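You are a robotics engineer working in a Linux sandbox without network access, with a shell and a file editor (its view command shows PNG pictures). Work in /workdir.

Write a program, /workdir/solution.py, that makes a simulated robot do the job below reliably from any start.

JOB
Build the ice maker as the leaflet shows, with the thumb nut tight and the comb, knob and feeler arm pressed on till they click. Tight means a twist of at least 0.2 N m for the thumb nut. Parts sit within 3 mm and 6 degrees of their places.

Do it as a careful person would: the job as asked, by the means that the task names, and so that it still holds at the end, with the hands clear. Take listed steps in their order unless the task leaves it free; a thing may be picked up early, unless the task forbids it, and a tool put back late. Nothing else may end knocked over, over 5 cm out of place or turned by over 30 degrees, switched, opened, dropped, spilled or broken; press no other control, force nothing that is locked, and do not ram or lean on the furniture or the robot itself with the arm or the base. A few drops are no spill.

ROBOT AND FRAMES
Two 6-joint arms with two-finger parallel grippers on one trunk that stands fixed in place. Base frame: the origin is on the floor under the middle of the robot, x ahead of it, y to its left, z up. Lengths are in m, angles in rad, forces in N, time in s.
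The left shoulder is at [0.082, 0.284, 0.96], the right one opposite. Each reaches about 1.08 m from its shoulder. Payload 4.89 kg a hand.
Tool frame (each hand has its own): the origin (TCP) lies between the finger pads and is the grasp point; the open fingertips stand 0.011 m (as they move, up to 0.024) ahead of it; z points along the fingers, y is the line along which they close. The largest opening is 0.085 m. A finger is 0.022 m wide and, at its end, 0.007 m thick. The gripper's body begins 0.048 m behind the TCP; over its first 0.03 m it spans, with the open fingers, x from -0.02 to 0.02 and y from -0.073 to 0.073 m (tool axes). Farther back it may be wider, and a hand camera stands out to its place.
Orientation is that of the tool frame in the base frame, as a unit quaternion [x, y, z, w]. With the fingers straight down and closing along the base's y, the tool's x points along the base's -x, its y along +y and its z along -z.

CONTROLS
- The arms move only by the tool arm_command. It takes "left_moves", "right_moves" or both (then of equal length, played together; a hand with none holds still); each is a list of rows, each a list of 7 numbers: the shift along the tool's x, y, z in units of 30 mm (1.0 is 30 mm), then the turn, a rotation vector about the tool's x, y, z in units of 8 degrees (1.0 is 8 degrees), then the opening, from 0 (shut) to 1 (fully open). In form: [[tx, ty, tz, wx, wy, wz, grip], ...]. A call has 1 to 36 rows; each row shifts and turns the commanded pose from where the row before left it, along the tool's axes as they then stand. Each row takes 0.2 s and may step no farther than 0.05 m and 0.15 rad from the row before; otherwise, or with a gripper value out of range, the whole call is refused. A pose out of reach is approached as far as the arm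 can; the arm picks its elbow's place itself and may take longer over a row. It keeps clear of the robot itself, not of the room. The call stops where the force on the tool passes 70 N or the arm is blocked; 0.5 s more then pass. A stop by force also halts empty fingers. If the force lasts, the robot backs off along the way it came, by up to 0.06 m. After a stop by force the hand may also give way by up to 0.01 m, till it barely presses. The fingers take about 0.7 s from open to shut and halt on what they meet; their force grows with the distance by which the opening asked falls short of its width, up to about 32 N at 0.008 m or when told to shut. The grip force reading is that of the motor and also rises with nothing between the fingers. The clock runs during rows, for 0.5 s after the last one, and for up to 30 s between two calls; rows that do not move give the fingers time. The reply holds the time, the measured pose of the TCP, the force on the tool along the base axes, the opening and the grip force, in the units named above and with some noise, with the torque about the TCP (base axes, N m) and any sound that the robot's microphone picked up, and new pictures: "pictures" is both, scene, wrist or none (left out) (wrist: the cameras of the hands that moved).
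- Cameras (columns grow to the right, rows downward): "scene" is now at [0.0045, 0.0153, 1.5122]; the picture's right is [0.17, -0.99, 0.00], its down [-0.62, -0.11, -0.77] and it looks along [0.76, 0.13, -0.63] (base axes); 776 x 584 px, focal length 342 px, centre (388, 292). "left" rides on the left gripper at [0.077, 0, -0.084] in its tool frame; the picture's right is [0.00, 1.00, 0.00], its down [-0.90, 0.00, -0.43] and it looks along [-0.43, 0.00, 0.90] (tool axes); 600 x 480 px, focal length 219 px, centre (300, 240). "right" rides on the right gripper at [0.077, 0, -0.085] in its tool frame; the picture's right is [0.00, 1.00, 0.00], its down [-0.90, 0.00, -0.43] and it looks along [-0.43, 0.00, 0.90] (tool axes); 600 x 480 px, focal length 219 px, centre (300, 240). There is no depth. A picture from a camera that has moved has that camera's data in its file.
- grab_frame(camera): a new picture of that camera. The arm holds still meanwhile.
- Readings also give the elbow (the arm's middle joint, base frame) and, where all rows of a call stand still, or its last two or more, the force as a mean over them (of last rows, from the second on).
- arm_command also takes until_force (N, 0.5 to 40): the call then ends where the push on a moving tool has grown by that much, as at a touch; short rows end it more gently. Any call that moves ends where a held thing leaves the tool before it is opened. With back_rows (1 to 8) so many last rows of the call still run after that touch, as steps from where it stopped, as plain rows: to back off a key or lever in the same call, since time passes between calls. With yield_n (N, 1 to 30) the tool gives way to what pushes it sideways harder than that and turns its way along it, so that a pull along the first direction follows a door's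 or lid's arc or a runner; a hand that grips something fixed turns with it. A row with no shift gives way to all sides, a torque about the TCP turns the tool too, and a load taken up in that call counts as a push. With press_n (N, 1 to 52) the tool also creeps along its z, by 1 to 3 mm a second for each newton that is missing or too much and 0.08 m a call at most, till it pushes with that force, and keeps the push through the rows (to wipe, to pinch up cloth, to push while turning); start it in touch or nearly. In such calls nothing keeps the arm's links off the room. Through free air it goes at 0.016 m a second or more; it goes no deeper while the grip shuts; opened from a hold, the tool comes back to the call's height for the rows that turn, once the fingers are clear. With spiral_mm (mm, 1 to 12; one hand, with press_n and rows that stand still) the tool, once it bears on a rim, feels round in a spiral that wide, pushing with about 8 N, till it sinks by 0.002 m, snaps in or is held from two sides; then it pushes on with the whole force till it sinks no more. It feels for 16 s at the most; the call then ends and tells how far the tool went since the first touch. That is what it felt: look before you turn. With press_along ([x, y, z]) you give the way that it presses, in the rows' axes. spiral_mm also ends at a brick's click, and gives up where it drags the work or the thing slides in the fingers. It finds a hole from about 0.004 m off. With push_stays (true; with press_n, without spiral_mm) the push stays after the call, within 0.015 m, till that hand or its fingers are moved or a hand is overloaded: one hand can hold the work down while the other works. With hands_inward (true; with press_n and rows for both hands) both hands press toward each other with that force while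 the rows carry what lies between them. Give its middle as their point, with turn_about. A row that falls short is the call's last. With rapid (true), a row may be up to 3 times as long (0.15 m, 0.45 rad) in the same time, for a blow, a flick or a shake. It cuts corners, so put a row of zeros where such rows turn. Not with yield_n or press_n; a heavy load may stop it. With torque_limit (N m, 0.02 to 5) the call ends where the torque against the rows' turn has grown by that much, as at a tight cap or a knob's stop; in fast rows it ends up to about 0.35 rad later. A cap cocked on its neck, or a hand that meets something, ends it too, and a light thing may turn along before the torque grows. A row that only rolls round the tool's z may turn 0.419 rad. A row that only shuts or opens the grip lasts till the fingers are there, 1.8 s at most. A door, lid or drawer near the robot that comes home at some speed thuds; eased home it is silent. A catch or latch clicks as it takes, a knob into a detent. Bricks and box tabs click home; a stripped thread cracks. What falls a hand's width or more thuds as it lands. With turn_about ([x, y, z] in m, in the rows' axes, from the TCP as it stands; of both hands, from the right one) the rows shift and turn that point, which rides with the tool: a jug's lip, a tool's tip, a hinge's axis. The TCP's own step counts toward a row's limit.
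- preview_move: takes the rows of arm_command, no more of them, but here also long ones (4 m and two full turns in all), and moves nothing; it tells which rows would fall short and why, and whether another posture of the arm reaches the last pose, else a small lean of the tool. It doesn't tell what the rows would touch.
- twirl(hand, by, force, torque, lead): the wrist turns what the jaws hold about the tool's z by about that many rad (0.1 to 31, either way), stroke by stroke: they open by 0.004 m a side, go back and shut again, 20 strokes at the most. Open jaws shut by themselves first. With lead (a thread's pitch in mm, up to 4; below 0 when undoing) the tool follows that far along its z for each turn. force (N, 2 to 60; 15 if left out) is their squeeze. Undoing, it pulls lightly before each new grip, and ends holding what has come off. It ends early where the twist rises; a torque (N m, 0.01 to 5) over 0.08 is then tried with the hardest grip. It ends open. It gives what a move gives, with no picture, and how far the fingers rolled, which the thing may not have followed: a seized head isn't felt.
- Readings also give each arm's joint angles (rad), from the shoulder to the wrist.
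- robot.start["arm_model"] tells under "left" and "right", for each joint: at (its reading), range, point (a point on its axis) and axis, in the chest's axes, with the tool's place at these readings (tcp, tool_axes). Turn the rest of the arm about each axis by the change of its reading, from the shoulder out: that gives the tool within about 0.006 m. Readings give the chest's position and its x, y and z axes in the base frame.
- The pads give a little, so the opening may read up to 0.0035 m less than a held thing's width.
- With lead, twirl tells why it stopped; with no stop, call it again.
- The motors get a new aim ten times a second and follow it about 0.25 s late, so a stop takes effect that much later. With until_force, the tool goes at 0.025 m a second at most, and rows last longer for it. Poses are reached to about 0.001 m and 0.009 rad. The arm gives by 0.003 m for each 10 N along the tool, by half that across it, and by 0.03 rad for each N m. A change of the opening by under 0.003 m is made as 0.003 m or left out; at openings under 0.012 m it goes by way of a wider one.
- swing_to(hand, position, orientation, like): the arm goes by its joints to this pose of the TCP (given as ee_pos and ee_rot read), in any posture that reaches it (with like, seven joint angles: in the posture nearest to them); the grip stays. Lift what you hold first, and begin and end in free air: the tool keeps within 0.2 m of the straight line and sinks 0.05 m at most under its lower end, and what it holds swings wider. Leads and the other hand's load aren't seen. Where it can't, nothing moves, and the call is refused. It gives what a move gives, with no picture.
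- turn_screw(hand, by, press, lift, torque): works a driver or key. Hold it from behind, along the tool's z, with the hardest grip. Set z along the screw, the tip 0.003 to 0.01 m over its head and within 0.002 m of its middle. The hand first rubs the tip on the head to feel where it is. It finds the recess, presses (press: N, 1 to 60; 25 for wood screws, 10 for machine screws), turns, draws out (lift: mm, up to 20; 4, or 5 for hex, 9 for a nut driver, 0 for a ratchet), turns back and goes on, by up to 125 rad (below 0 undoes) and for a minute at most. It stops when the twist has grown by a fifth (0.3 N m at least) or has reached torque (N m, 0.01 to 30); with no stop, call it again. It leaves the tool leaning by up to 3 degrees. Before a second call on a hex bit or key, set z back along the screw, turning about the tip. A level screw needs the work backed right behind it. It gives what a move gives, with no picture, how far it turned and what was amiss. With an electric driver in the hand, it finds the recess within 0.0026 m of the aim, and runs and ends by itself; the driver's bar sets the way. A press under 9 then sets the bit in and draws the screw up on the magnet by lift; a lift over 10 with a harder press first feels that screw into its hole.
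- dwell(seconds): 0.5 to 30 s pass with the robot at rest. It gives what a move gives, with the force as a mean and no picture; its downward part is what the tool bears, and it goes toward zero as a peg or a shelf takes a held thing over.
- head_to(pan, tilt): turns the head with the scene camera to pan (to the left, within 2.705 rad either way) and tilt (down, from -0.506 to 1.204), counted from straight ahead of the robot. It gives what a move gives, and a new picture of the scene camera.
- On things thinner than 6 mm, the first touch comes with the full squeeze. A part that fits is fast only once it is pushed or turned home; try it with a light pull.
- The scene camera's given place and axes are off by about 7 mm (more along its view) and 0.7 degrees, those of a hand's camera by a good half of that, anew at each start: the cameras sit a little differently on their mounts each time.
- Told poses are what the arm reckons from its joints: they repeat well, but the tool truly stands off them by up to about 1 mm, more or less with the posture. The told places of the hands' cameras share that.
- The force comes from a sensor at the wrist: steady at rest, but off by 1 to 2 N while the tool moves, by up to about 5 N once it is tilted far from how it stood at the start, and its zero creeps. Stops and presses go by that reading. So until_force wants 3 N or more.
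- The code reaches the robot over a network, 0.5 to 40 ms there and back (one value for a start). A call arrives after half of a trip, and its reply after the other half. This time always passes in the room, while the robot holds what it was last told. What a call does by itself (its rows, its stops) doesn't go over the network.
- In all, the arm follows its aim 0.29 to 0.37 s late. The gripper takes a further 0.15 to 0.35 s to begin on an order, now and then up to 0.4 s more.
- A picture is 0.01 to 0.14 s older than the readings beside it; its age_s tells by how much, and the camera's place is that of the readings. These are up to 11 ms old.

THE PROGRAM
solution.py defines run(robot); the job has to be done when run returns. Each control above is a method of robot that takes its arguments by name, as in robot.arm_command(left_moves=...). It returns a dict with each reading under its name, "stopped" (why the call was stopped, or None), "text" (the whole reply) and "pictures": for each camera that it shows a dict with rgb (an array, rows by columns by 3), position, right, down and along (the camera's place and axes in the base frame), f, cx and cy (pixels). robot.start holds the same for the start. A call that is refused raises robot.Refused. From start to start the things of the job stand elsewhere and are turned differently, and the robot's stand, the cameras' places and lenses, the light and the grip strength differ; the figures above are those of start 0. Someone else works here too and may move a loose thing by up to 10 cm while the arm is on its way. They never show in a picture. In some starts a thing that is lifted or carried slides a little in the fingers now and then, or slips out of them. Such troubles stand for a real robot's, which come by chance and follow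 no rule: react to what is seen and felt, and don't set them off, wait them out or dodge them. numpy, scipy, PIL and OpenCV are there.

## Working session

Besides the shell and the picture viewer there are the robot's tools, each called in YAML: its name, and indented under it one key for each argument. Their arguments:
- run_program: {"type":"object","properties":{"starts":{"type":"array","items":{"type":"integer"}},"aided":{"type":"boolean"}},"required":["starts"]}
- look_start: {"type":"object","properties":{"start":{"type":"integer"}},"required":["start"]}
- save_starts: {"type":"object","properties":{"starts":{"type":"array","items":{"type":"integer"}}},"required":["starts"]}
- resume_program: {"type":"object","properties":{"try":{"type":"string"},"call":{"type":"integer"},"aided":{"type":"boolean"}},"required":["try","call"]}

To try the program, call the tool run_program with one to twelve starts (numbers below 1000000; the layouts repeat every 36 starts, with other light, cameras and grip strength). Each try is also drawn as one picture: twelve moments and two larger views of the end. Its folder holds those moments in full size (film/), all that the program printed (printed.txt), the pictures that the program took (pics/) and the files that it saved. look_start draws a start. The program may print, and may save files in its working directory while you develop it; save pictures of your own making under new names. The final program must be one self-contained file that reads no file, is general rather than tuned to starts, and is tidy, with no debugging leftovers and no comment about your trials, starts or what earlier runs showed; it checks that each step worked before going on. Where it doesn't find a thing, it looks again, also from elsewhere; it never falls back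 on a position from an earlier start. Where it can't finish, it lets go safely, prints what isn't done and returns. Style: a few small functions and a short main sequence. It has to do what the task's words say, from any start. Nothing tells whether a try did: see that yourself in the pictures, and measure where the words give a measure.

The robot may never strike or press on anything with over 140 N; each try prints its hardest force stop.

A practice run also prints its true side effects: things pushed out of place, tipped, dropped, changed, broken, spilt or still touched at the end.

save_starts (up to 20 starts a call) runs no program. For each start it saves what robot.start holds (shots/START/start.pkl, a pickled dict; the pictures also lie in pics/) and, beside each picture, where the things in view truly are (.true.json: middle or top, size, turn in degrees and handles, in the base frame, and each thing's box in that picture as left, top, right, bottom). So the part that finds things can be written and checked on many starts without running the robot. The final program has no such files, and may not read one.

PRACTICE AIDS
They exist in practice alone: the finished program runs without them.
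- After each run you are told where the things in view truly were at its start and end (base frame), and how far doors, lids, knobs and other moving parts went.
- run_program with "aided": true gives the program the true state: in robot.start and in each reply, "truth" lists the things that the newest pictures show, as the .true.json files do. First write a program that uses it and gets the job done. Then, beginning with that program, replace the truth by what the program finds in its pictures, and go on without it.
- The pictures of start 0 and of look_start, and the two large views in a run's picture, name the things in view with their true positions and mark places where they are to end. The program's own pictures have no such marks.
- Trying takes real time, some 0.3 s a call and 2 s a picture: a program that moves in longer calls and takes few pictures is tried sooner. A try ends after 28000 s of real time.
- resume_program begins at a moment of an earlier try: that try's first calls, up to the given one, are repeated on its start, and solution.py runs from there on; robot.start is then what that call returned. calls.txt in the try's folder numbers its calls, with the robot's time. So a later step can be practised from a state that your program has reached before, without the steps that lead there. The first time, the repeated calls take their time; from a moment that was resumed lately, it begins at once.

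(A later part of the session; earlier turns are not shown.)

```bash
cd /workdir; cat src/a_geometry.py src/b_parts.py
```

```text
"""Builds the ice maker of the leaflet, part by part.

Every part is found by laying a model of its edges on the hand cameras' pictures. It is then
gripped from above, measured again in the fingers, lowered into its place and checked.
Lengths are in mm and angles in degrees; a pose is a 4 x 4 matrix.
"""
from contextlib import suppress
from dataclasses import dataclass
from functools import cache, cached_property
from itertools import product

import cv2
import numpy as np
from numpy.linalg import inv, norm
from scipy.spatial import ConvexHull
from scipy.spatial.transform import Rotation

COUNTER = 885.0


class Mishap(Exception):
    """A step did not work out."""


class Moved(Mishap):
    """A thing was found again in another place."""


class Astray(Mishap):
    """A thing has to be looked for, first of all near this pose."""

    def __init__(self, part, near, what):
        super().__init__(f"the {part.name} {what}")
        self.part, self.near = part, near


# ---------------------------------------------------------------- poses and solids

def pose(shift=(0, 0, 0), turn=(0, 0, 0)):
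    T = np.eye(4)
    T[:3, :3] = Rotation.from_rotvec(turn, degrees=True).as_matrix()
    T[:3, 3] = shift
    return T


def flat(x=0, y=0, z=0, yaw=0):
    return pose((x, y, z), (0, 0, yaw))


def turn_of(T):
    return Rotation.from_matrix(T[:3, :3]).as_rotvec(degrees=True)


def yaw_of(T):
    return np.degrees(np.arctan2(T[1, 0], T[0, 0]))


def tilt_of(T):
    return np.degrees(np.arccos(np.clip(T[2, 2], -1, 1)))


def carry(T, points):
    return np.asarray(points) @ T[:3, :3].T + T[:3, 3]


def unit(v):
    return v / (norm(v, axis=-1, keepdims=True) + 1e-12)


def oblong(x0, x1, y0, y1, z):
    return np.array([(x0, y0, z), (x1, y0, z), (x1, y1, z), (x0, y1, z)], float)


def circle(x, y, r, z, corners=32):
    a = np.arange(corners) * 2 * np.pi / corners
    return np.c_[x + r * np.cos(a), y + r * np.sin(a), np.full(corners, z)]


def box(x0, x1, y0, y1, z0, z1):
    return oblong(x0, x1, y0, y1, z0), oblong(x0, x1, y0, y1, z1)


def disc(x, y, r, z0, z1):
    return circle(x, y, r, z0), circle(x, y, r, z1)


def slab(x0, x1, outline):
    return tuple(np.array([(x, y, z) for y, z in outline], float) for x in (x0, x1))


class Shape:
    """Convex prisms and level marks on them, with points strung along their edges."""

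    def __init__(self, solids, marks=(), blank=None, gap=2.0):
        planes, edges, self.first = [], [], []
        for low, high in solids:
            low2, high2 = np.roll(low, -1, 0), np.roll(high, -1, 0)
            cap = unit(np.cross(low[1] - low[0], low[2] - low[1]))
            normals = np.vstack([unit(np.cross(low2 - low, high - low)), cap, cap])
            on = np.vstack([low, low[0], high[0]])
            normals *= np.sign(((on - (low + high).mean(0) / 2) * normals).sum(1))[:, None]
            self.first.append(len(planes))
            planes += list(np.c_[normals, (normals * on).sum(1)])
            side = normals[:-2]
            for a, b, other in ((low, low2, normals[-2]), (high, high2, normals[-1]),
                                (low, high, np.roll(side, 1, 0))):
                edges.append(np.stack([a, b, side, other + 0 * side], 1))
        for mark in marks:
            up = 0 * mark + (0, 0, 1)
            edges.append(np.stack([mark, np.roll(mark, -1, 0), up, up], 1))
        self.planes, edges = np.array(planes), np.vstack(edges)
        self.corners = np.vstack([np.vstack(solid) for solid in solids])
        self.middle = (self.corners.min(0) + self.corners.max(0)) / 2

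        counts = np.maximum(1, norm(edges[:, 1] - edges[:, 0], axis=1) / gap).round().astype(int)
        a, b, n1, n2 = np.repeat(edges, counts, 0).transpose(1, 0, 2)
        points = a + (b - a) * np.concatenate([(np.arange(n) + 0.5) / n for n in counts])[:, None]
        bend = (n1 * n2).sum(1)
        beyond = [self.holds(points + 0.4 * way) for way in (n1 + n2, n1 - n2, n2 - n1)]
        keep = (beyond[0] == beyond[1]) & (beyond[0] == beyond[2]) | (bend > 0.85)
        if blank:
            keep &= ~Shape([blank], gap=99).holds(points)
        self.points, self.along = points[keep], unit(b - a)[keep]
        self.faces = n1[keep], n2[keep]
        self.inner = self.points - 1.2 * (n1 + n2)[keep]
        self.rounded = ((bend > 0.85) & (bend < 0.9999))[keep]

    def holds(self, points, margin=0.0):
        over = points @ self.planes[:, :3].T - self.planes[:, 3]
        return (np.maximum.reduceat(over, self.first, 1) < margin).any(1)

    def hides(self, points, eye):
        rate = (eye - points) @ self.planes[:, :3].T + 1e-12
        cut = (self.planes[:, 3] - 0.15 - points @ self.planes[:, :3].T) / rate
        enter = np.maximum.reduceat(np.where(rate < 0, cut, 0), self.first, 1)
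        leave = np.minimum.reduceat(np.where(rate > 0, cut, 1), self.first, 1)
        return (enter < leave).any(1)

    def seen_from(self, eye):
        one, two = (((eye - self.points) * face).sum(1) > 0 for face in self.faces)
        k = np.flatnonzero(np.where(self.rounded, one != two, one | two))
        return k[~self.hides(self.points[k], eye)]


def clash(one, T1, two, T2, margin):
    """Whether two shapes at these poses come nearer to each other than the margin."""
    for a, b, T in ((one, two, inv(T1) @ T2), (two, one, inv(T2) @ T1)):
        points = carry(T, b.points)
        near = ((points > a.corners.min(0) - margin) & (points < a.corners.max(0) + margin)).all(1)
        if near.any() and a.holds(points[near], margin).any():
            return True
    return False


def tip_length(width):
    """How far the fingertips stand ahead of the TCP; they swing forward as they close."""
    return np.sqrt(57 ** 2 - (width / 2 - 6.3) ** 2) - 33.2


@cache
def hand_shape(width):
    h, tip = width / 2, tip_length(width)
    solids = [box(-21, 21, -45, 45, -80, -47), box(-38, 38, -45, 45, -200, -78)]
    for s in (1, -1):
        solids += [box(-11.2, 11.2, s * h, s * (h + 6.7), tip - 38, tip),
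                   box(-8.5, 8.5, s * (h + 6.7), s * (h + 13.5), tip - 38, tip - 5.5),
                   slab(-19, 19, [(s * (h - 1), tip - 37), (s * (h + 15), tip - 36),
                                  (s * (h + 33), tip - 46), (s * 70, -78), (s * 4, -78)])]
    return Shape(solids, gap=3)


# ---------------------------------------------------------------- the kit

@dataclass(eq=False)
class Part:
    name: str
    shape: Shape
    tints: list                 # (colour, points that show it); no points stands for all over
    grips: tuple                # fingertips' x, y, z, the yaw of their closing line, the width held
    place: tuple = (0, 0, 0)    # of its origin, in the mold's frame
    entry: float = 0.0          # how far above its place it is clear of what it goes into
    proud: float = 0.0          # how far above its place it stops before it is pressed or screwed
    slack: float = 2.5          # how much higher than that it may stop and still be on its way in
    play: float = 12.0          # how much wider than the part the fingers open
    period: int = 360           # the turn after which it looks the same; 0 if it is round
    plain: float = 0.45         # the least merit at which it counts as seen

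    def tints_seen_from(self, eye):
        for colour, points in self.tints:
            points = self.shape.inner if points is None else points
            yield colour, points[~self.shape.hides(points + 8 * unit(eye - points), eye)]


def row(xs, y, z):
    return np.array([(x, y, z) for x in xs], float)


def mold_shape():
    solids = [box(-79, 79, -38, -33.7, 0, 35.5), box(-79, 79, 33, 38, 0, 45.7), box(-78, 78, -33, 32, 0, 16),
              box(-117.5, -86.5, -19.4, 19.4, 0, 35.7), box(85.3, 146.6, -55.7, 55.7, 0, 25),
              box(85.2, 106.6, -77.7, -55.8, 0, 25), box(93, 99, -70, -64, 25, 36.7),
              box(98.8, 139.2, -18.3, 26.3, 25, 30.7), disc(116, -36, 11.2, 25, 30.7),
              disc(116, 38, 4.8, 25, 63.5), disc(116, 38, 2.4, 63.5, 82.7)]
    for s in (1, -1):
        solids += [box(s * 79, s * 85, -38, 38, 0, 33.7), box(s * 46.4, s * 63.6, 38, 40.6, 29.7, 65.2)]
        solids += [slab(x, x + 6, [(s * 38, 33.7), (s * 38, 45.7), (s * 6.3, 45.7), (s * 4.4, 43.8),
                                   (s * 4.4, 33.7)]) for x in (-85, 79)]
    marks = [oblong(-114.9, -89.1, -16.8, 16.8, 35.7), oblong(100.6, 137.4, -16.5, 24.5, 30.7),
             circle(116, -36, 8.3, 30.7)]
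    return Shape(solids, marks, blank=box(-80, 80, -35, 34, -1, 31))


def rake_shape():
    blade = [(-6, 8.9), (6, 8.9), (6, 19.6), (2.1, 30.8), (-2.1, 30.8), (-6, 19.6)]
    return Shape([box(-78.4, 78.4, -6, 6, 0, 8.9), box(-85, -78.4, -4, 4, 0, 7.8),
                  box(78.4, 85, -4, 4, 0, 7.8), box(85, 98, -3.4, 3.4, 0, 6.7)]
                 + [slab(x - 2.1, x + 2.1, blade) for x in 19.7 * np.arange(-3.5, 4)])


def cup_shape():
    return Shape([box(-15, 15, -19, 19, 17, 45.9), box(-10.9, 10.9, -14.7, 14.7, 0, 17),
                  box(15, 29.1, -8, 8, 28.8, 30.8), box(15, 29.1, -8, -6, 30.8, 38.7),
                  box(15, 29.1, 6, 8, 30.8, 38.7)], [oblong(-12.8, 12.8, -16.8, 16.8, 45.9)])


def comb_shape():
    return Shape([box(-74.8, 74.8, -5.9, 5.9, 8, 16.8), box(-74.8, 74.8, -5.9, -2.8, 0, 8),
                  box(-74.8, 74.8, 2.8, 5.9, 0, 8)]
                 + [box(x - 4.9, x + 4.9, 5.9, 23.8, 14.5, 16.8) for x in 19.7 * np.arange(-3, 4)])


def thermostat_shape():
    tabs = [box(x - 0.8, x + 0.8, -3.3, 3.3, 15.3, 23.3) for x in (-4, 4)]
    return Shape([disc(0, 0, 7.7, 0, 15.3), *tabs], [circle(0, 0, 7.7, 2.5)], gap=1.3)


def module_shape():
    return Shape([box(-17.8, 17.8, -19.7, 19.7, 0, 35.8), disc(0, -12, 4.1, 35.8, 40.2),
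                  disc(0, -12, 3, 40.2, 50.4), box(-26.8, -17.8, -12.4, 4.4, 17.4, 23.5),
                  box(-26.8, -17.8, -12.4, -8.5, 8.3, 17.4), box(-26.8, -17.8, 0.5, 4.4, 8.3, 17.4)],
                 [oblong(-15.1, 15.1, 3.7, 12.1, 35.8)])


def cover_shape():
    walls = [wall for s in (1, -1) for wall in (box(s * 25, s * 27, -52, 52, 0, 38.3),
                                                box(-25, 25, s * 50, s * 52, 0, 38.3))]
    return Shape([box(-27, 27, -52, 52, 38.3, 40.3), *walls],
                 [circle(0, 37.9, 3.3, 40.3), circle(3, -8.1, 4.6, 40.3)])


def nut_shape():
    return Shape([disc(0, 0, 12.3, 6.2, 16.8), disc(0, 0, 4.9, 0, 6.2)], [circle(0, 0, 3.1, 16.8)])


def knob_shape():
    return Shape([disc(0, 0, 11.1, 0, 13.6), (circle(0, 0, 11.1, 13.6), circle(0, 0, 10, 14.9))])


def feeler_shape():
    return Shape([box(-7.9, 7.9, -7.9, 7.9, 0, 17.3), box(-105.5, -7.9, -2.8, 2.8, 0.5, 12.1),
                  box(-139.2, -105.5, -7.6, 7.6, 0, 11.7)])


def round_grips(z, width):
    return tuple((0, 0, z, yaw, width) for yaw in range(0, 180, 15))


MOLD = Part("mold", mold_shape(),
            [("dark", row(range(-70, 71, 28), 18, 25)), ("pale", row((112, 126), -48, 25))],
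            ((28, 0, 14, 90, 76), (0, 0, 14, 90, 76), (28, -2, 22, 90, 80)))
RAKE = Part("ejector rake", rake_shape(),
            [("pale", None), ("blue", row((90, 94), 0, 5))],
            tuple((x, 0, 3, 90, 12) for x in (0, 39.4, -39.4)), (0, 0, 34.5), entry=12, slack=5, plain=0.3)
CUP = Part("fill cup", cup_shape(), [("pale", None)],
           ((0, 0, 23, 90, 38),), (-102, 0, 20.5), entry=16, slack=7)
COMB = Part("stripper comb", comb_shape(), [("blue", None)],
            ((0, 18.3, 12, 0, 49.5), (0, 9, 3, 90, 29.7), (39.4, 9, 3, 90, 29.7), (-39.4, 9, 3, 90, 29.7)),
            (0, -36, 28.5), entry=8, proud=1.5, play=3)
THERMOSTAT = Part("thermostat", thermostat_shape(), [("red", circle(0, 0, 5, 9, 6))],
                  round_grips(7, 15.7), (116, -36, 26.5), entry=5, period=180, plain=0.35)
MODULE = Part("drive module", module_shape(),
              [("dark", None), ("pale", row((-8, 8), 7, 35))],
              ((0, 0, 25.5, 0, 36), (2, 0, 12, 90, 39.6)), (119, 4, 26.5), entry=9, slack=3.5)
COVER = Part("head cover", cover_shape(),
             [("pale", None), ("dark", np.array([(0, 37.8, 40), (3, -8.1, 40)]))],
             ((0, 0, 23, 0, 54), (0, 25, 23, 0, 54), (0, -25, 23, 0, 54)), (116, 0, 26.5), entry=57, play=8)
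NUT = Part("thumb nut", nut_shape(), [("gold", None)],
           round_grips(4, 24.7), (116, 38, 66.5), entry=17, proud=6.5, slack=4.2, period=0, plain=0.35)
KNOB = Part("size knob", knob_shape(), [("blue", None)],
            round_grips(3.5, 22), (119, -8, 66.5), entry=11, proud=2, slack=3.5, period=0)
FEELER = Part("feeler arm", feeler_shape(), [("pale", None)],
              ((-29, 0, 2.5, 90, 5.6), (-70, 0, 2.5, 90, 5.6)), (96, -67, 26), entry=11, proud=2, slack=3.5, play=11)
STEPS = (RAKE, CUP, COMB, THERMOSTAT, MODULE, COVER, NUT, KNOB, FEELER)
CLICKING = (COMB, KNOB, FEELER)
```

```bash
cd /workdir; cat src/c_vision.py src/d_search.py
```

```text
# ---------------------------------------------------------------- seeing

MOUNT = pose((76.85, -0.14, -84.6), (0, -25.5, 0)) @ flat(yaw=90)
HAND_OUTLINE = np.array([       # stretches of the open hand's outline, in the tool frame
    (-10.97, 42.74, -24.19, -10.98, 42.77, 5.0), (-5.0, 42.71, 11.16, 6.0, 42.59, 10.91),
    (10.95, 43.18, 7.66, 10.96, 47.61, 7.84), (11.04, 49.05, 5.99, 11.03, 49.09, 0.02),
    (8.17, 58.11, -30.84, 7.42, 63.29, -32.25), (12.1, 73.6, -42.62, 12.39, 71.57, -56.28),
    (-11.93, 60.46, -53.34, -11.98, 61.91, -42.4), (17.7, 39.07, -55.8, 17.63, 32.29, -63.76),
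    (10.43, 6.5, -48.55, 10.63, 12.0, -48.5)]).reshape(-1, 2, 3)
LYING = (30, 30, 0.2, 0.1, 0.1, 30)     # how far a thing on the counter may be off a guess
LOOSE = (10, 10, 10, 15, 15, 15)        # the same for one that has fallen
CELL, PAD = 2.0, 90


def sample(image, uv):
    uv = uv.astype(np.float32)
    return cv2.remap(image, uv[..., 0], uv[..., 1], cv2.INTER_CUBIC, borderMode=cv2.BORDER_REPLICATE)


def grain(rgb):
    """Edge direction at each pixel as cosine and sine of its double; near 0 where no edge is."""
    log = cv2.GaussianBlur(np.log(np.maximum(rgb, 0) + 25), (0, 0), 0.7)
    gx, gy = cv2.Sobel(log, -1, 1, 0, scale=1 / 8), cv2.Sobel(log, -1, 0, 1, scale=1 / 8)
    xx, yy, xy = ((a * b).mean(2) for a, b in ((gx, gx), (gy, gy), (gx, gy)))
    return np.dstack([xx - yy, 2 * xy]) / (xx + yy + 0.02 ** 2)[..., None]


def doubled(n):
    return np.stack([n[..., 0] ** 2 - n[..., 1] ** 2, 2 * n[..., 0] * n[..., 1]], -1)


class View:
    """One picture of a hand camera, with the pose that the hand had."""

    def __init__(self, picture, tcp, mount, width):
        self.rgb = picture["rgb"].astype(np.float32)
        self.f, self.centre = picture["f"], np.array([picture["cx"], picture["cy"]]) - 0.5
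        told = np.stack([picture["right"], picture["down"], picture["along"]], 1)
        self.tool = pose(tcp, turn_of(told @ MOUNT[:3, :3].T))
        self.camera = self.tool @ mount
        self.hand = hand_shape(round(width)), self.tool

    def pixel(self, points):
        local = carry(inv(self.camera), points)
        return self.centre + self.f * local[..., :2] / np.maximum(local[..., 2:], 10)

    def shows(self, points, others):
        """Which of these points are in the picture and hidden by none of the other things."""
        seen = (abs(self.pixel(points) - self.centre) < self.centre - 3).all(1)
        for shape, T in others:
            seen &= ~shape.hides(carry(inv(T), points), (inv(T) @ self.camera)[:3, 3])
        return seen

    def across(self, points, along):
        """Pixels of these edge points and the edges' normals there."""
        uv = self.pixel(points)
        return uv, unit(self.pixel(points + 0.1 * along) - uv) @ [[0, -1], [1, 0]]

    def edges_of(self, shape, T, others):
        k = shape.seen_from((inv(T) @ self.camera)[:3, 3])
        points, along = carry(T, shape.points[k]), shape.along[k] @ T[:3, :3].T
        end_on = abs((unit(points - self.camera[:3, 3]) * along).sum(1)) > 0.96
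        keep = self.shows(points, [self.hand, *others]) & ~end_on
        return points[keep], along[keep]

    def nearest_edge(self, uv, n, reach):
        """Distance along n to the likeliest edge within reach (pixels), and its contrast."""
        s = np.arange(-2 * reach - 2, 2 * reach + 2.5) / 2
        line, side = uv[:, None] + s[:, None] * n[:, None], n[:, None] @ [[0, 1], [-1, 0]]
        profile = sum(sample(self.rgb, line + d * side) for d in (-1, 0, 1)) / 3
        slope = norm(profile[:, 2:] - profile[:, :-2], axis=2) / np.sqrt(3)
        a, b, c, s = slope[:, :-2], slope[:, 1:-1], slope[:, 2:], s[2:-2]
        merit = np.where((b > a) & (b >= c), np.sqrt(b) * np.exp(-(s / reach) ** 2), 0)
        best = np.arange(len(uv)), merit.argmax(1)
        a, b, c = a[best], b[best], c[best]
        return s[best[1]] + np.clip((a - c) / (a - 2 * b + c - 1e-6), -1, 1) / 4, b * (merit[best] > 0)

    def pull(self, points, along, about, reach):
        """Normal equations for the shift and turn that bring edge points onto the picture's edges."""
        uv, n = self.across(points, along)
        off, contrast = self.nearest_edge(uv, n, reach)
        weight = contrast ** 2 / (contrast ** 2 + 64) / (1 + (4 * off / reach) ** 2)
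        depth = carry(inv(self.camera), points)[:, 2:]
        push = np.c_[self.f * n, -(n * (uv - self.centre)).sum(1)] / depth @ self.camera[:3, :3].T
        axes = about[:3, :3]
        J = np.c_[push @ axes, np.radians(np.cross(points - about[:3, 3], push)) @ axes]
        return J.T * weight @ J, J.T @ (weight * off)

    @cached_property
    def grain(self):
        return grain(self.rgb)

    @cached_property
    def clear(self):
        """1 at the pixels that the hand does not cover."""
        uv = np.dstack(np.meshgrid(*(np.arange(1.5, n, 4) for n in self.rgb.shape[1::-1])))
        far = carry(self.camera, 300 * np.dstack([(uv - self.centre) / self.f, 1 + 0 * uv[..., 0]]))
        clear = self.shows(far.reshape(-1, 3), [self.hand]).reshape(uv.shape[:2])
        return cv2.resize(cv2.erode(clear.astype(np.float32), None), None, fx=4, fy=4)


def calibrate(picture):
    """The camera's true pose on the hand, from the outline of the open fingers."""
    view = View(picture, (0, 0, 0), MOUNT, 85)
    view.camera = MOUNT
    start, end = HAND_OUTLINE[:, None, 0], HAND_OUTLINE[:, None, 1]
    points = (start + (end - start) * np.linspace(0.04, 0.96, 14)[:, None]).reshape(-1, 3)
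    along = np.repeat(unit(end - start)[:, 0], 14, 0)
    points, along = np.vstack([points, points * (1, -1, 1)]), np.vstack([along, along * (-1, 1, -1)])
    log = cv2.GaussianBlur(np.log(view.rgb.mean(2) + 20), (0, 0), 2)
    slope = np.dstack([cv2.Sobel(log, -1, 1, 0), cv2.Sobel(log, -1, 0, 1)])
    slope /= norm(slope, axis=2, keepdims=True) + 0.4
    shifts = np.mgrid[-9:10, -9:10, -20:21:2].reshape(3, -1).T @ MOUNT[:3, :3].T
    merit = (sample(slope, view.pixel(points - shifts[:, None])) * view.across(points, along)[1]).sum((1, 2))
    about, stiff = pose(MOUNT[:3, 3]), np.diag(1 / np.square((10, 10, 10, 0.6, 0.6, 0.6)))
    move = np.r_[-shifts[merit.argmax()], 0, 0, 0]
    for reach in (5, 4, 3, 3, 2, 2, 1.5, 1.5):
        moved = carry(about @ pose(move[:3], move[3:]) @ inv(about), points)
        uv, n = view.across(moved, along)
        bright, dark = sample(view.rgb, np.stack([uv + reach * n, uv - reach * n])).mean(2)
        keep = (bright > dark + 15) & view.shows(moved, [])
        H, b = view.pull(moved[keep], along[keep], about, reach)
        move += np.linalg.solve(H + stiff, b - stiff @ move)
    return about @ inv(pose(move[:3], move[3:])) @ inv(about) @ MOUNT


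def fit(shape, T, views, spread=LYING, others=(), reaches=(3, 2, 2, 1.5, 1.5), about=None):
    """Moves a shape from pose T, as far as spread allows, till its edges lie on the pictures'."""
    about = pose(carry(T, shape.middle)) if about is None else about
    stiff, move, start = np.diag(1 / np.square(spread)), np.zeros(6), inv(about) @ T
    for i, reach in enumerate(reaches):
        if i % 3 == 0:
            edges = [(view, *view.edges_of(shape, T, others)) for view in views]
            edges = [(v, carry(inv(T), p), d @ T[:3, :3]) for v, p, d in edges if len(p)]
        H, b = stiff, -stiff @ move
        for view, points, along in edges:
            more = view.pull(carry(T, points), along @ T[:3, :3].T, about @ pose(move[:3]), reach)
            H, b = H + more[0], b + more[1]
        move = move + np.linalg.solve(H, b)
        T = about @ pose(move[:3], move[3:]) @ start
    return T


def likeness(shape, T, views, others=(), moves=np.eye(4)[None]):
    """How well the pictures show the shape's edges, from 0 up to 1, after each of these moves."""
    total, count = np.zeros(len(moves)), 5
    for view in views:
        points, along = view.edges_of(shape, T, others)
        if len(points):
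            uv, n = view.across(points @ moves[:, :3, :3].transpose(0, 2, 1) + moves[:, None, :3, 3], along)
            total, count = total + (sample(view.grain, uv) * doubled(n)).sum((1, 2)), count + len(points)
    return total.squeeze() / count


def grid_of_moves(x=(0,), y=(0,), z=(0,), tip=(0,), yaw=(0,)):
    return np.array([pose(move[:3], (0, *move[3:])) for move in product(x, y, z, tip, yaw)])


NUDGES = grid_of_moves(x=range(-5, 6), y=range(-5, 6))


def refine(shape, T, views, others=(), moves=NUDGES, spread=LYING, about=None, doubts=0):
    """Tries all these moves, so as not to take one edge for another, and fits the best."""
    about = pose(carry(T, shape.middle)) if about is None else about
    moves = about @ moves @ inv(about)
    move = moves[(likeness(shape, T, views, others, moves) - doubts).argmax()]
    return fit(shape, move @ T, views, spread, others, about=about)


@cache
def jolts(shape, spread, size):
    """Random moves in the ways that spread leaves free; each shifts the corners by about size."""
    levers = [norm(np.delete(shape.corners - shape.middle, i, 1), axis=1).max() for i in range(3)]
    scale = size * np.r_[1, 1, 1, np.degrees(1) / levers] * (np.array(spread) > 1)
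    steps = np.vstack([np.zeros(6), np.random.default_rng(size).normal(size=(300, 6))]) * scale
    return np.array([pose(step[:3], step[3:]) for step in steps])


def polish(shape, T, views, others, spread):
    for size in (4, 2, 1):
        T = refine(shape, T, views, others, jolts(shape, spread, size), spread, T @ pose(shape.middle))
    return T


def coloured(rgb, colour):
    r, g, b = np.moveaxis(np.log(np.maximum(rgb, 0) + 10), -1, 0)
    light = rgb.max(-1)
    return {"blue": b - r > 0.24, "red": r - g > 0.42, "gold": (g - b > 0.42) & (r - g < 0.42),
            "dark": light < 115,
            "pale": (light > 90) & (abs(r - g) < 0.2) & (abs(g - b) < 0.27)}[colour]


def tint_match(part, T, views, others=()):
    """How well the part shows its colours, from 0 up to 1, for the colour that fits worst."""
    hits = {colour: [] for colour, _ in part.tints}
    for view in views:
        for colour, points in part.tints_seen_from((inv(T) @ view.camera)[:3, 3]):
            points = carry(T, points)
            points = points[view.shows(points + 8 * unit(view.camera[:3, 3] - points), [view.hand, *others])]
            if len(points):
                hits[colour] += list(coloured(sample(view.rgb, view.pixel(points)[None])[0], colour))
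    return min(min(1, 1.3 * np.mean(hit)) if hit else 0.8 for hit in hits.values())


def some(items, count):
    return items[np.random.default_rng(0).permutation(len(items))[:count]]


class Chart:
    """The pictures laid onto level planes over a patch of the counter, as seen from above."""

    def __init__(self, views, low, high, things=()):
        self.views, self.low, self.things, self.layers = views, np.array(low, float), things, {}
        self.grid = np.dstack(np.meshgrid(*(np.arange(a, b, CELL / 2) for a, b in zip(low, high))))

    def layer(self, z):
        """Edge directions and colours at this height as a mean over the views, and where it is free."""
        if z not in self.layers:
            points = np.dstack([self.grid, np.full(self.grid.shape[:2], COUNTER + z)])
            cells, total, weights = points[::2, ::2], 0, 0.01
            for view in self.views:
                uv = view.pixel(points).astype(np.float32)
                rgb = sample(view.rgb, uv)
                steep = (unit(view.camera[:3, 3] - cells)[..., 2:] ** 4).astype(np.float32)
                weight = cv2.remap(view.clear, uv[::2, ::2], None, cv2.INTER_LINEAR)[..., None] * steep
                edges = grain(rgb)
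                edges = cv2.GaussianBlur(edges, (0, 0), 1.2) - cv2.blur(edges, (15, 15))
                total, weights = total + weight * np.dstack([edges, rgb])[::2, ::2], weights + weight
            free = ~occupied(cells.reshape(-1, 3), self.things).reshape(cells.shape[:2])
            self.layers[z] = *np.dsplit(total / weights, [2]), free
        return self.layers[z]

    def votes(self, z, what):
        """How far the cells at this height are free, or show this colour or this edge direction."""
        edges, rgb, free = self.layer(z)
        if isinstance(what, str):
            return np.pad(np.float32(free if what == "free" else coloured(rgb, what)), PAD)
        return np.pad(edges @ -np.float32([np.cos(what), np.sin(what)]), PAD)

    def guesses(self, part, rest, level):
        """Scores and poses of the part, the way up that rest has, at this height over the counter."""
        def tally(points, whats):
            total = np.zeros(self.grid[::2, ::2].shape[:2], np.float32)
            for (j, i, k), what in zip(np.round(points / (CELL, CELL, 4)).astype(int).tolist(), whats):
                total += votes(4 * k, what)[PAD + i:, PAD + j:][:len(total), :total.shape[1]]
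            return total / len(points)

        shape, eye, votes = part.shape, carry(inv(rest), (0, 0, 5000)), cache(self.votes)
        k = shape.seen_from(eye)
        k = k[(abs(shape.along[k] @ rest[2, :3]) < 0.6) & (carry(rest, shape.points[k])[:, 2] > 3)]
        k = k[np.unique(np.round(carry(rest, shape.points[k])[:, :2] / 1.3), axis=0, return_index=True)[1]]
        weight, k = np.sqrt(len(k)), some(k, 70)
        spots = [(what, some(p, 8)) for what, p in (*part.tints_seen_from(eye), ("free", shape.inner)) if len(p)]
        step = min(15, 190 / norm(carry(rest, shape.corners)[:, :2], axis=1).max())
        for yaw in np.arange(0, 1 + (part.period if tilt_of(rest) < 1 else 360), step):
            S = flat(z=level, yaw=yaw) @ rest
            angles = np.round(np.arctan2(*doubled(shape.along[k] @ S[:2, :3].T).T[::-1]) * 2) / 2
            score = weight * tally(carry(S, shape.points[k]), angles.tolist())
            score *= 0.5 + np.min([tally(carry(S, p), [what] * len(p)) for what, p in spots], 0)
            for _ in range(3):
                i, j = np.unravel_index(score.argmax(), score.shape)
                yield score[i, j], flat(*self.low + CELL * np.array((j, i)), COUNTER) @ S
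                score[max(0, i - 6):i + 7, max(0, j - 6):j + 7] = -1


def occupied(points, things):
    inside = np.zeros(len(points), bool)
    for shape, T in things:
        inside |= shape.holds(carry(inv(T), points))
    return inside


def resting(part, R):
    """The part turned by R, with its middle over the origin and its lowest corner at height 0."""
    R = pose(turn=turn_of(R))
    return pose((*-carry(R, part.shape.middle)[:2], -carry(R, part.shape.corners)[:, 2].min())) @ R


def tumbles(part):
    """Ways up in which a fallen part may lie."""
    for tilt in np.arange(0, 181, 22.5):
        count = max(1, 4 * round(4 * np.sin(np.radians(tilt))))
        for side in np.arange(0, max(1, part.period), 360 / count):
            rest = resting(part, pose(turn=(tilt, 0, 0)) @ flat(yaw=side))
            if carry(rest, part.shape.middle)[2] < 42:
                yield rest


def gap_between(part, T1, T2):
    """How far the part's corners move, at most, from one pose to the other."""
    corners = part.shape.corners if part.period == 360 else np.array([(0, 0, 0), (0, 0, 15)])
    return norm(carry(T1, corners) - carry(T2, corners), axis=1).max()


def nearest_views(views, T, count=3):
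    good = [v for v in views if v.shows(T[None, :3, 3], [v.hand])[0]]
    return sorted(good, key=lambda v: norm(v.camera[:3, 3] - T[:3, 3]))[:count]


def merit_of(part, T, views, others=()):
    return likeness(part.shape, T, views, others) * (0.2 + 0.8 * tint_match(part, T, views, others))


def evidence_for(part, T, views, others):
    """Grows with the length of the pictures' edges that the part accounts for at this pose."""
    total = 0
    for view in views:
        uv, n = view.across(*view.edges_of(part.shape, T, others))
        if len(uv):
            _, cell, crowd = np.unique(np.round(uv / 2) @ (1, 1000), return_inverse=True, return_counts=True)
            total += (((sample(view.grain, uv[None])[0] * doubled(n)).sum(1) - 0.25) / crowd[cell]).sum()
    return total * tint_match(part, T, views, others)


def possible(part, T, others):
    """Whether the part would lie on something at this pose, and within nothing."""
    inner = carry(T, part.shape.inner)
    low = inner[:, 2].min() - COUNTER
    return part is MOLD or (low > -5 and (low < 8 or occupied(inner - (0, 0, 9), others).any())
                            and occupied(inner, others).mean() < 0.2)


def alike(part, T1, T2):
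    return gap_between(part, T1, T2) < 12 and T1[:3, 2] @ T2[:3, 2] > 0.85


def shortlist(part, chart, around, rests, level, count):
    """The best guesses that are possible and differ from each other."""
    poses, guesses = [], [guess for rest in rests for guess in chart.guesses(part, rest, level)]
    for _, T in sorted(guesses, key=lambda guess: -guess[0]):
        if possible(part, T, around(part, T)) and not any(alike(part, T, other) for other in poses):
            poses.append(T)
        if len(poses) == count:
            break
    return poses


def detect(part, chart, around, fallen=False):
    """The part's likeliest pose, or None; around(part, T) gives the other things."""
    guesses, found = shortlist(part, chart, around, [resting(part, np.eye(4))], 0, 10), [(0, None)]
    for level in range(0, 73, 8) if fallen else ():
        guesses += shortlist(part, chart, around, tumbles(part), level, 15 if level else 40)
    for T in guesses:
        views, others = nearest_views(chart.views, T @ pose(part.shape.middle)), around(part, T)
        T = polish(part.shape, T, views, others, LOOSE if fallen else LYING)
        if possible(part, T, others) and merit_of(part, T, views, others) > part.plain:
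            found.append((evidence_for(part, T, chart.views, others), T))
    return max(found, key=lambda finding: finding[0])[1]
```

```bash
cd /workdir; cat src/e_arm.py src/f_plan.py
```

```text
# ---------------------------------------------------------------- the arms

DOWN = pose(turn=(0, 180, 0))
HIGH = COUNTER + 100        # whatever travels passes above this


def leaned(T, lean):
    """The pose turned about its own origin by a rotation vector in the base's axes."""
    return pose(T[:3, 3], lean) @ pose(turn=turn_of(T))


def raised(T, by):
    return pose((0, 0, by)) @ T


def backed(T, by):
    return T @ pose((0, 0, -by))


class Arm:
    def __init__(self, robot, side):
        self.robot, self.side = robot, side
        self.sign = 1 if side == "left" else -1
        self.shoulder = np.array([60, 420 * self.sign, 960])
        self.mount = calibrate(robot.start["pictures"][side])
        self.opening, self.clicked = 85.0, False
        self.load, self.held = None, np.eye(4)      # the part in the fingers and its pose in them
        self.note(robot.start)

    def note(self, reply):
        turn = Rotation.from_quat(reply[self.side + "_ee_rot"]).as_rotvec(degrees=True)
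        self.tool = pose(1000 * np.array(reply[self.side + "_ee_pos"]), turn)
        self.width = 1000 * reply[self.side + "_width"]
        self.force = np.array(reply[self.side + "_ft_force"])
        self.clicked |= any(sound in str(reply.get("heard")) for sound in ("snap", "click"))
        return reply

    def posture(self, T):
        """Spare reach at this tool pose, and the heading of the plane in which the arm bends."""
        wrist = T[:3, 3] - 242 * T[:3, 2] - self.shoulder
        heading = np.arctan2(wrist[1], wrist[0]) + self.sign * np.arcsin(134 / norm(wrist[:2]))
        ahead = np.array([np.cos(heading), np.sin(heading), 0])
        end = wrist - 100 * unit(np.cross(T[:3, 2], np.cross((0, 0, 1), ahead)))
        return 817 - np.hypot(end @ ahead, end[2]), np.degrees(heading)

    def angles(self, T):
        """The tool's lean about the base's x and y, and its yaw as the wrist has to wind it."""
        lean = unit(np.cross((0, 0, -1), T[:3, 2])) * tilt_of(T @ DOWN)
        heading = self.posture(T)[1]
        yaw = yaw_of(leaned(T, -lean) @ DOWN)
        return np.r_[lean[:2], heading + (yaw - heading + 180) % 360 - 180]

    def reaches(self, T, spare=6):
        left, heading = self.posture(T)
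        return left > spare and abs(self.angles(T)[2] - heading) < 160

    def stretched(self, T):
        """The pose, leaned outward as far as is needed to reach it."""
        outward = unit(np.cross(T[:3, 3] - self.shoulder, (0, 0, 1)))
        for _ in range(20):
            if self.posture(T)[0] > 8:
                break
            T = leaned(T, 2 * outward)
        return T

    def lifted(self, T):
        """The pose drawn back till the hand and its load pass over all that is on the counter."""
        ends = np.vstack([(0, 0, 24), *(carry(self.held, self.load.shape.corners) if self.load else ())])
        for _ in range(2):
            T = self.stretched(backed(T, max(0, HIGH - carry(T, ends)[:, 2].min())))
        return T

    def way_up(self):
        top = self.lifted(self.tool)
        return backed(self.tool, min(25, top[2, 3] - self.tool[2, 3])), top

    def command(self, rows, **options):
        rows = [[*map(float, r), self.opening / 85] for r in rows]
        for i in range(0, len(rows), 36):
            reply = self.note(self.robot.arm_command(**{self.side + "_moves": rows[i:i + 36]}, **options))
            if reply["stopped"]:
                break
        if self.load and (self.width < 3 or "left the tool" in str(reply["stopped"])):
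            part, T, self.load, self.held = self.load, self.tool @ self.held, None, np.eye(4)
            raise Astray(part, T, "has slipped out of the fingers")
        return reply

    def move(self, *way, step=40.0, **options):
        """Goes in straight lines through these poses; tells whether it was stopped."""
        rows, T = [], self.tool
        for goal in way:
            ends = [np.r_[P[:3, 3], self.angles(P)] for P in (T, goal)]
            change = ends[1] - ends[0]
            count = int(max(norm(change[:3]) / step, norm(change[3:]) / 7)) + 1
            for x in np.linspace(*ends, count + 1)[1:]:
                after = pose(x[:3], (*x[3:5], 0)) @ flat(yaw=x[5]) @ DOWN
                rows.append(np.r_[(inv(T) @ after)[:3, 3] / 30, turn_of(inv(T) @ after) / 8])
                T = after
        return self.command(rows, **options)["stopped"]

    def go(self, *way, **options):
        """Moves through what should be free air."""
        stopped = self.move(*way, **options)
        if stopped or norm(self.force) > 25 or norm(self.tool[:3, 3] - way[-1][:3, 3]) > 20:
            raise Mishap(f"the {self.side} arm did not get through")

    def settle(self, goal):
        """Corrects till the joints, which stick a little, have the tool or its load at the goal."""
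        held = self.held
        self.go(goal @ inv(held), step=15)
        for _ in range(6):
            miss = inv(goal) @ self.tool @ held
            if norm(miss[:2, 3]) < 0.45 and abs(miss[2, 3]) < 1.2 and abs(turn_of(miss)).max() < 0.45:
                break
            self.go(self.tool @ held @ pose(-0.7 * miss[:3, 3], -0.7 * turn_of(miss)) @ inv(held))

    def lower(self, goal, clear):
        """Lets the tool or its load down till it bears."""
        self.settle(raised(goal, clear))
        self.move(raised(goal, -3) @ inv(self.held), step=1.5, until_force=6)

    def height_over(self, goal):
        return (self.tool @ self.held - goal)[2, 3]

    def let_go(self, play):
        self.load, self.held = None, np.eye(4)
        self.set_opening(self.width + play)
        self.go(*self.way_up(), step=15)

    def set_opening(self, width):
        self.opening = min(85.0, width)
        self.command(np.zeros((1, 6)))

    def look(self):
        picture = self.command(np.zeros((1, 6)), pictures="wrist")["pictures"][self.side]
        return View(picture, self.tool[:3, 3], self.mount, self.width)


# ---------------------------------------------------------------- choosing grips and places

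LEANS = (0, 10, -10, 20, -20, 30, -30)


@dataclass
class Hold:
    """One way for one arm to hold a part."""
    arm: Arm
    tool: np.ndarray    # in the part's frame
    width: float
    opening: float
    cost: float


def twins(part, T):
    """The poses in which the part looks the same as at T."""
    return [T @ flat(yaw=yaw) for yaw in range(0, 360, part.period or 30)]


def nearest_twin(part, T, like):
    yaw = yaw_of(inv(T) @ like)
    return T @ flat(yaw=part.period * round(yaw / part.period) if part.period else yaw)


def holds_of(part, arms, leans=(0,), grips=None):
    for arm, (rank, (x, y, z, yaw, width)), flip, lean in product(
            arms, enumerate(grips or part.grips), (0, 180), leans):
        tips = flat(x, y, z + 9 * abs(np.sin(np.radians(lean))), yaw + flip + 90)
        tool = backed(tips @ DOWN @ pose(turn=(0, lean, 0)), tip_length(width))
        cost = 8 * abs(lean) + 150 * (part.period == 360 and rank > 0)
        yield Hold(arm, tool, width, min(85, width + part.play), cost)


def hold_in(arm):
    return Hold(arm, inv(arm.held), arm.width, min(85, arm.width + arm.load.play), 0)


def in_reach(hold, T, rise=25):
    return all(hold.arm.reaches(backed(T @ hold.tool, by)) for by in (0, rise))


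def strain(hold, T):
    """Grows as the hand turns its camera away from the robot and as the arm reaches out."""
    tool = T @ hold.tool
    return abs(hold.arm.angles(tool)[2]) + max(0, 60 - hold.arm.posture(tool)[0])


def has_room(hold, T, things, margin=2.4):
    hand = hand_shape(round(hold.opening))
    return not any(clash(hand, T @ hold.tool, shape, S, margin) for shape, S in things)


def between(T1, T2, count=5):
    move = inv(T1) @ T2
    return [T1 @ pose(s * move[:3, 3], s * turn_of(move)) for s in np.linspace(0, 1, count)]


class Layout:
    """Where the things are, and what follows from that for the arms."""

    def __init__(self, arms):
        self.arms = arms
        self.where = {}     # poses of the mold and of the loose parts
        self.built = {}     # poses of the parts that are in, in the mold's frame
        self.area = None    # outline of the patch of counter on which the kit was laid out
        self.back = np.inf  # the x beyond which tall things may stand

    def around(self, part=None, T=None):
        """The other things, given this pose of one of them; what is built goes with the mold."""
        poses = self.where | ({} if T is None else {part: T})
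        poses |= {other: poses[MOLD] @ seat for other, seat in self.built.items()}
        poses |= {arm.load: arm.tool @ arm.held for arm in self.arms if arm.load}
        return [(other.shape, S) for other, S in poses.items() if other is not part]

    def mark_area(self):
        corners = np.vstack([carry(T, shape.corners) for shape, T in self.around()])
        self.area = ConvexHull(corners[:, :2])
        self.back = carry(self.where[MOLD], MOLD.shape.middle)[0] + 110

    def on_area(self, part, T):
        sides = self.area.equations
        return (carry(T, part.shape.corners)[:, :2] @ sides[:, :2].T + sides[:, 2]).max() < 6

    def can_take(self, hold, part, T):
        """Whether the hand gets there, with its camera clear of what stands behind the kit."""
        return (in_reach(hold, T) and (T @ hold.tool @ MOUNT)[0, 3] < self.back
                and has_room(hold, T, self.around(part)))

    def takes(self, part, leans=(0,)):
        T = self.where[part]
        holds = [hold for hold in holds_of(part, self.arms, leans) if in_reach(hold, T)]
        holds.sort(key=lambda hold: hold.cost + strain(hold, T))
        return [hold for hold in holds if self.can_take(hold, part, T)]

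    def puts(self, part, holds, M, margin=0.2):
        """The holds with which the part goes into a mold at M, each with the seat that suits it best."""
        maker, found = [(MOLD.shape, np.eye(4)), *((p.shape, T) for p, T in self.built.items())], []
        for hold in holds:
            seats = [seat for seat in twins(part, pose(part.place))
                     if in_reach(hold, M @ seat, part.entry + 6)]
            seat = min(seats, key=lambda seat: strain(hold, M @ seat), default=None)
            if seats and has_room(hold, seat, maker, margin):
                found.append((hold, seat))
        return found

    def direct_way(self, part):
        def cost(way):
            return way[0].cost + strain(way[0], self.where[part]) + strain(way[0], self.where[MOLD] @ way[1])
        return min(self.puts(part, self.takes(part), self.where[MOLD]), key=cost, default=None)

    def hemmed_in(self, part, T, M):
        """Whether the part would be struck as the mold goes to M, or be out of grasp beside it."""
        finished = [(MOLD.shape, M)] + [(other.shape, M @ pose(other.place)) for other in STEPS]
        path = between(self.where[MOLD], M)[1:] if M is not self.where[MOLD] else ()
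        return (any(clash(MOLD.shape, P, part.shape, T, 10) for P in path)
                or not any(has_room(hold, T, finished, 5) for hold in holds_of(part, self.arms[:1])))

    def free_spots(self, part, T, M):
        """Upright poses of the part with room all round, the nearest to T first."""
        centred = pose(-part.shape.middle * (1, 1, 0))
        grid = np.mgrid[500:1000:20, -660:660:20].reshape(2, -1).T
        for xy in grid[np.argsort(norm(grid - carry(T, part.shape.middle)[:2], axis=1))]:
            for turn in sorted(range(-180, 180, 30), key=abs):
                S = flat(*xy, COUNTER, yaw_of(T) + turn) @ centred
                if (self.on_area(part, S) and not any(clash(part.shape, S, *thing, 20) for thing in self.around(part))
                        and not self.hemmed_in(part, S, M)):
                    yield S

    def relay(self, part, M):
        """A hold and a spot to set the part down at, from where it can be put into a mold at M."""
        takes = self.takes(part, LEANS)
        puts = [hold for hold, _ in self.puts(part, holds_of(part, self.arms), M)]
        for S in self.free_spots(part, self.where[part], M) if takes and puts else ():
            if any(in_reach(hold, S, 50) and self.can_take(hold, part, S) for hold in puts):
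                for hold in takes:
                    if self.can_take(hold, part, S):
                        return hold, S
        raise Mishap(f"there is no way to bring the {part.name} to hand")

    def arms_for(self, part, M):
        over = M @ flat(*part.place) @ flat(*part.grips[0][:2], part.grips[0][2] + part.entry + 30) @ DOWN
        return [arm for arm in self.arms if arm.posture(over)[0] > 12]

    def in_the_way(self, M):
        return [part for part, T in self.where.items() if part is not MOLD and self.hemmed_in(part, T, M)]

    def mold_spot(self):
        """The handiest pose of the mold in which an upright hand reaches all its empty places."""
        M, todo = self.where[MOLD], [part for part in STEPS if part not in self.built]
        if all(self.arms_for(part, M) for part in todo):
            return M
        takers = {part: {hold.arm for hold in self.takes(part)} for part in todo if part in self.where}
        spots = []
        for x, y in product(range(-160, 1, 10), range(-100, 101, 10)):
            S = pose((x, y, 0)) @ M
            arms = {part: set(self.arms_for(part, S)) for part in todo}
            if all(arms.values()) and self.on_area(MOLD, pose((20, 0, 0)) @ S):
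                spots.append((np.hypot(x, y) + 15 * sum(not arms[p] & takers[p] for p in takers), S))
        if not spots:
            raise Mishap("there is no room to draw the mold nearer")
        spots.sort(key=lambda spot: spot[0])
        return min(spots[:60], key=lambda spot: spot[0] + 25 * len(self.in_the_way(spot[1])))[1]
```

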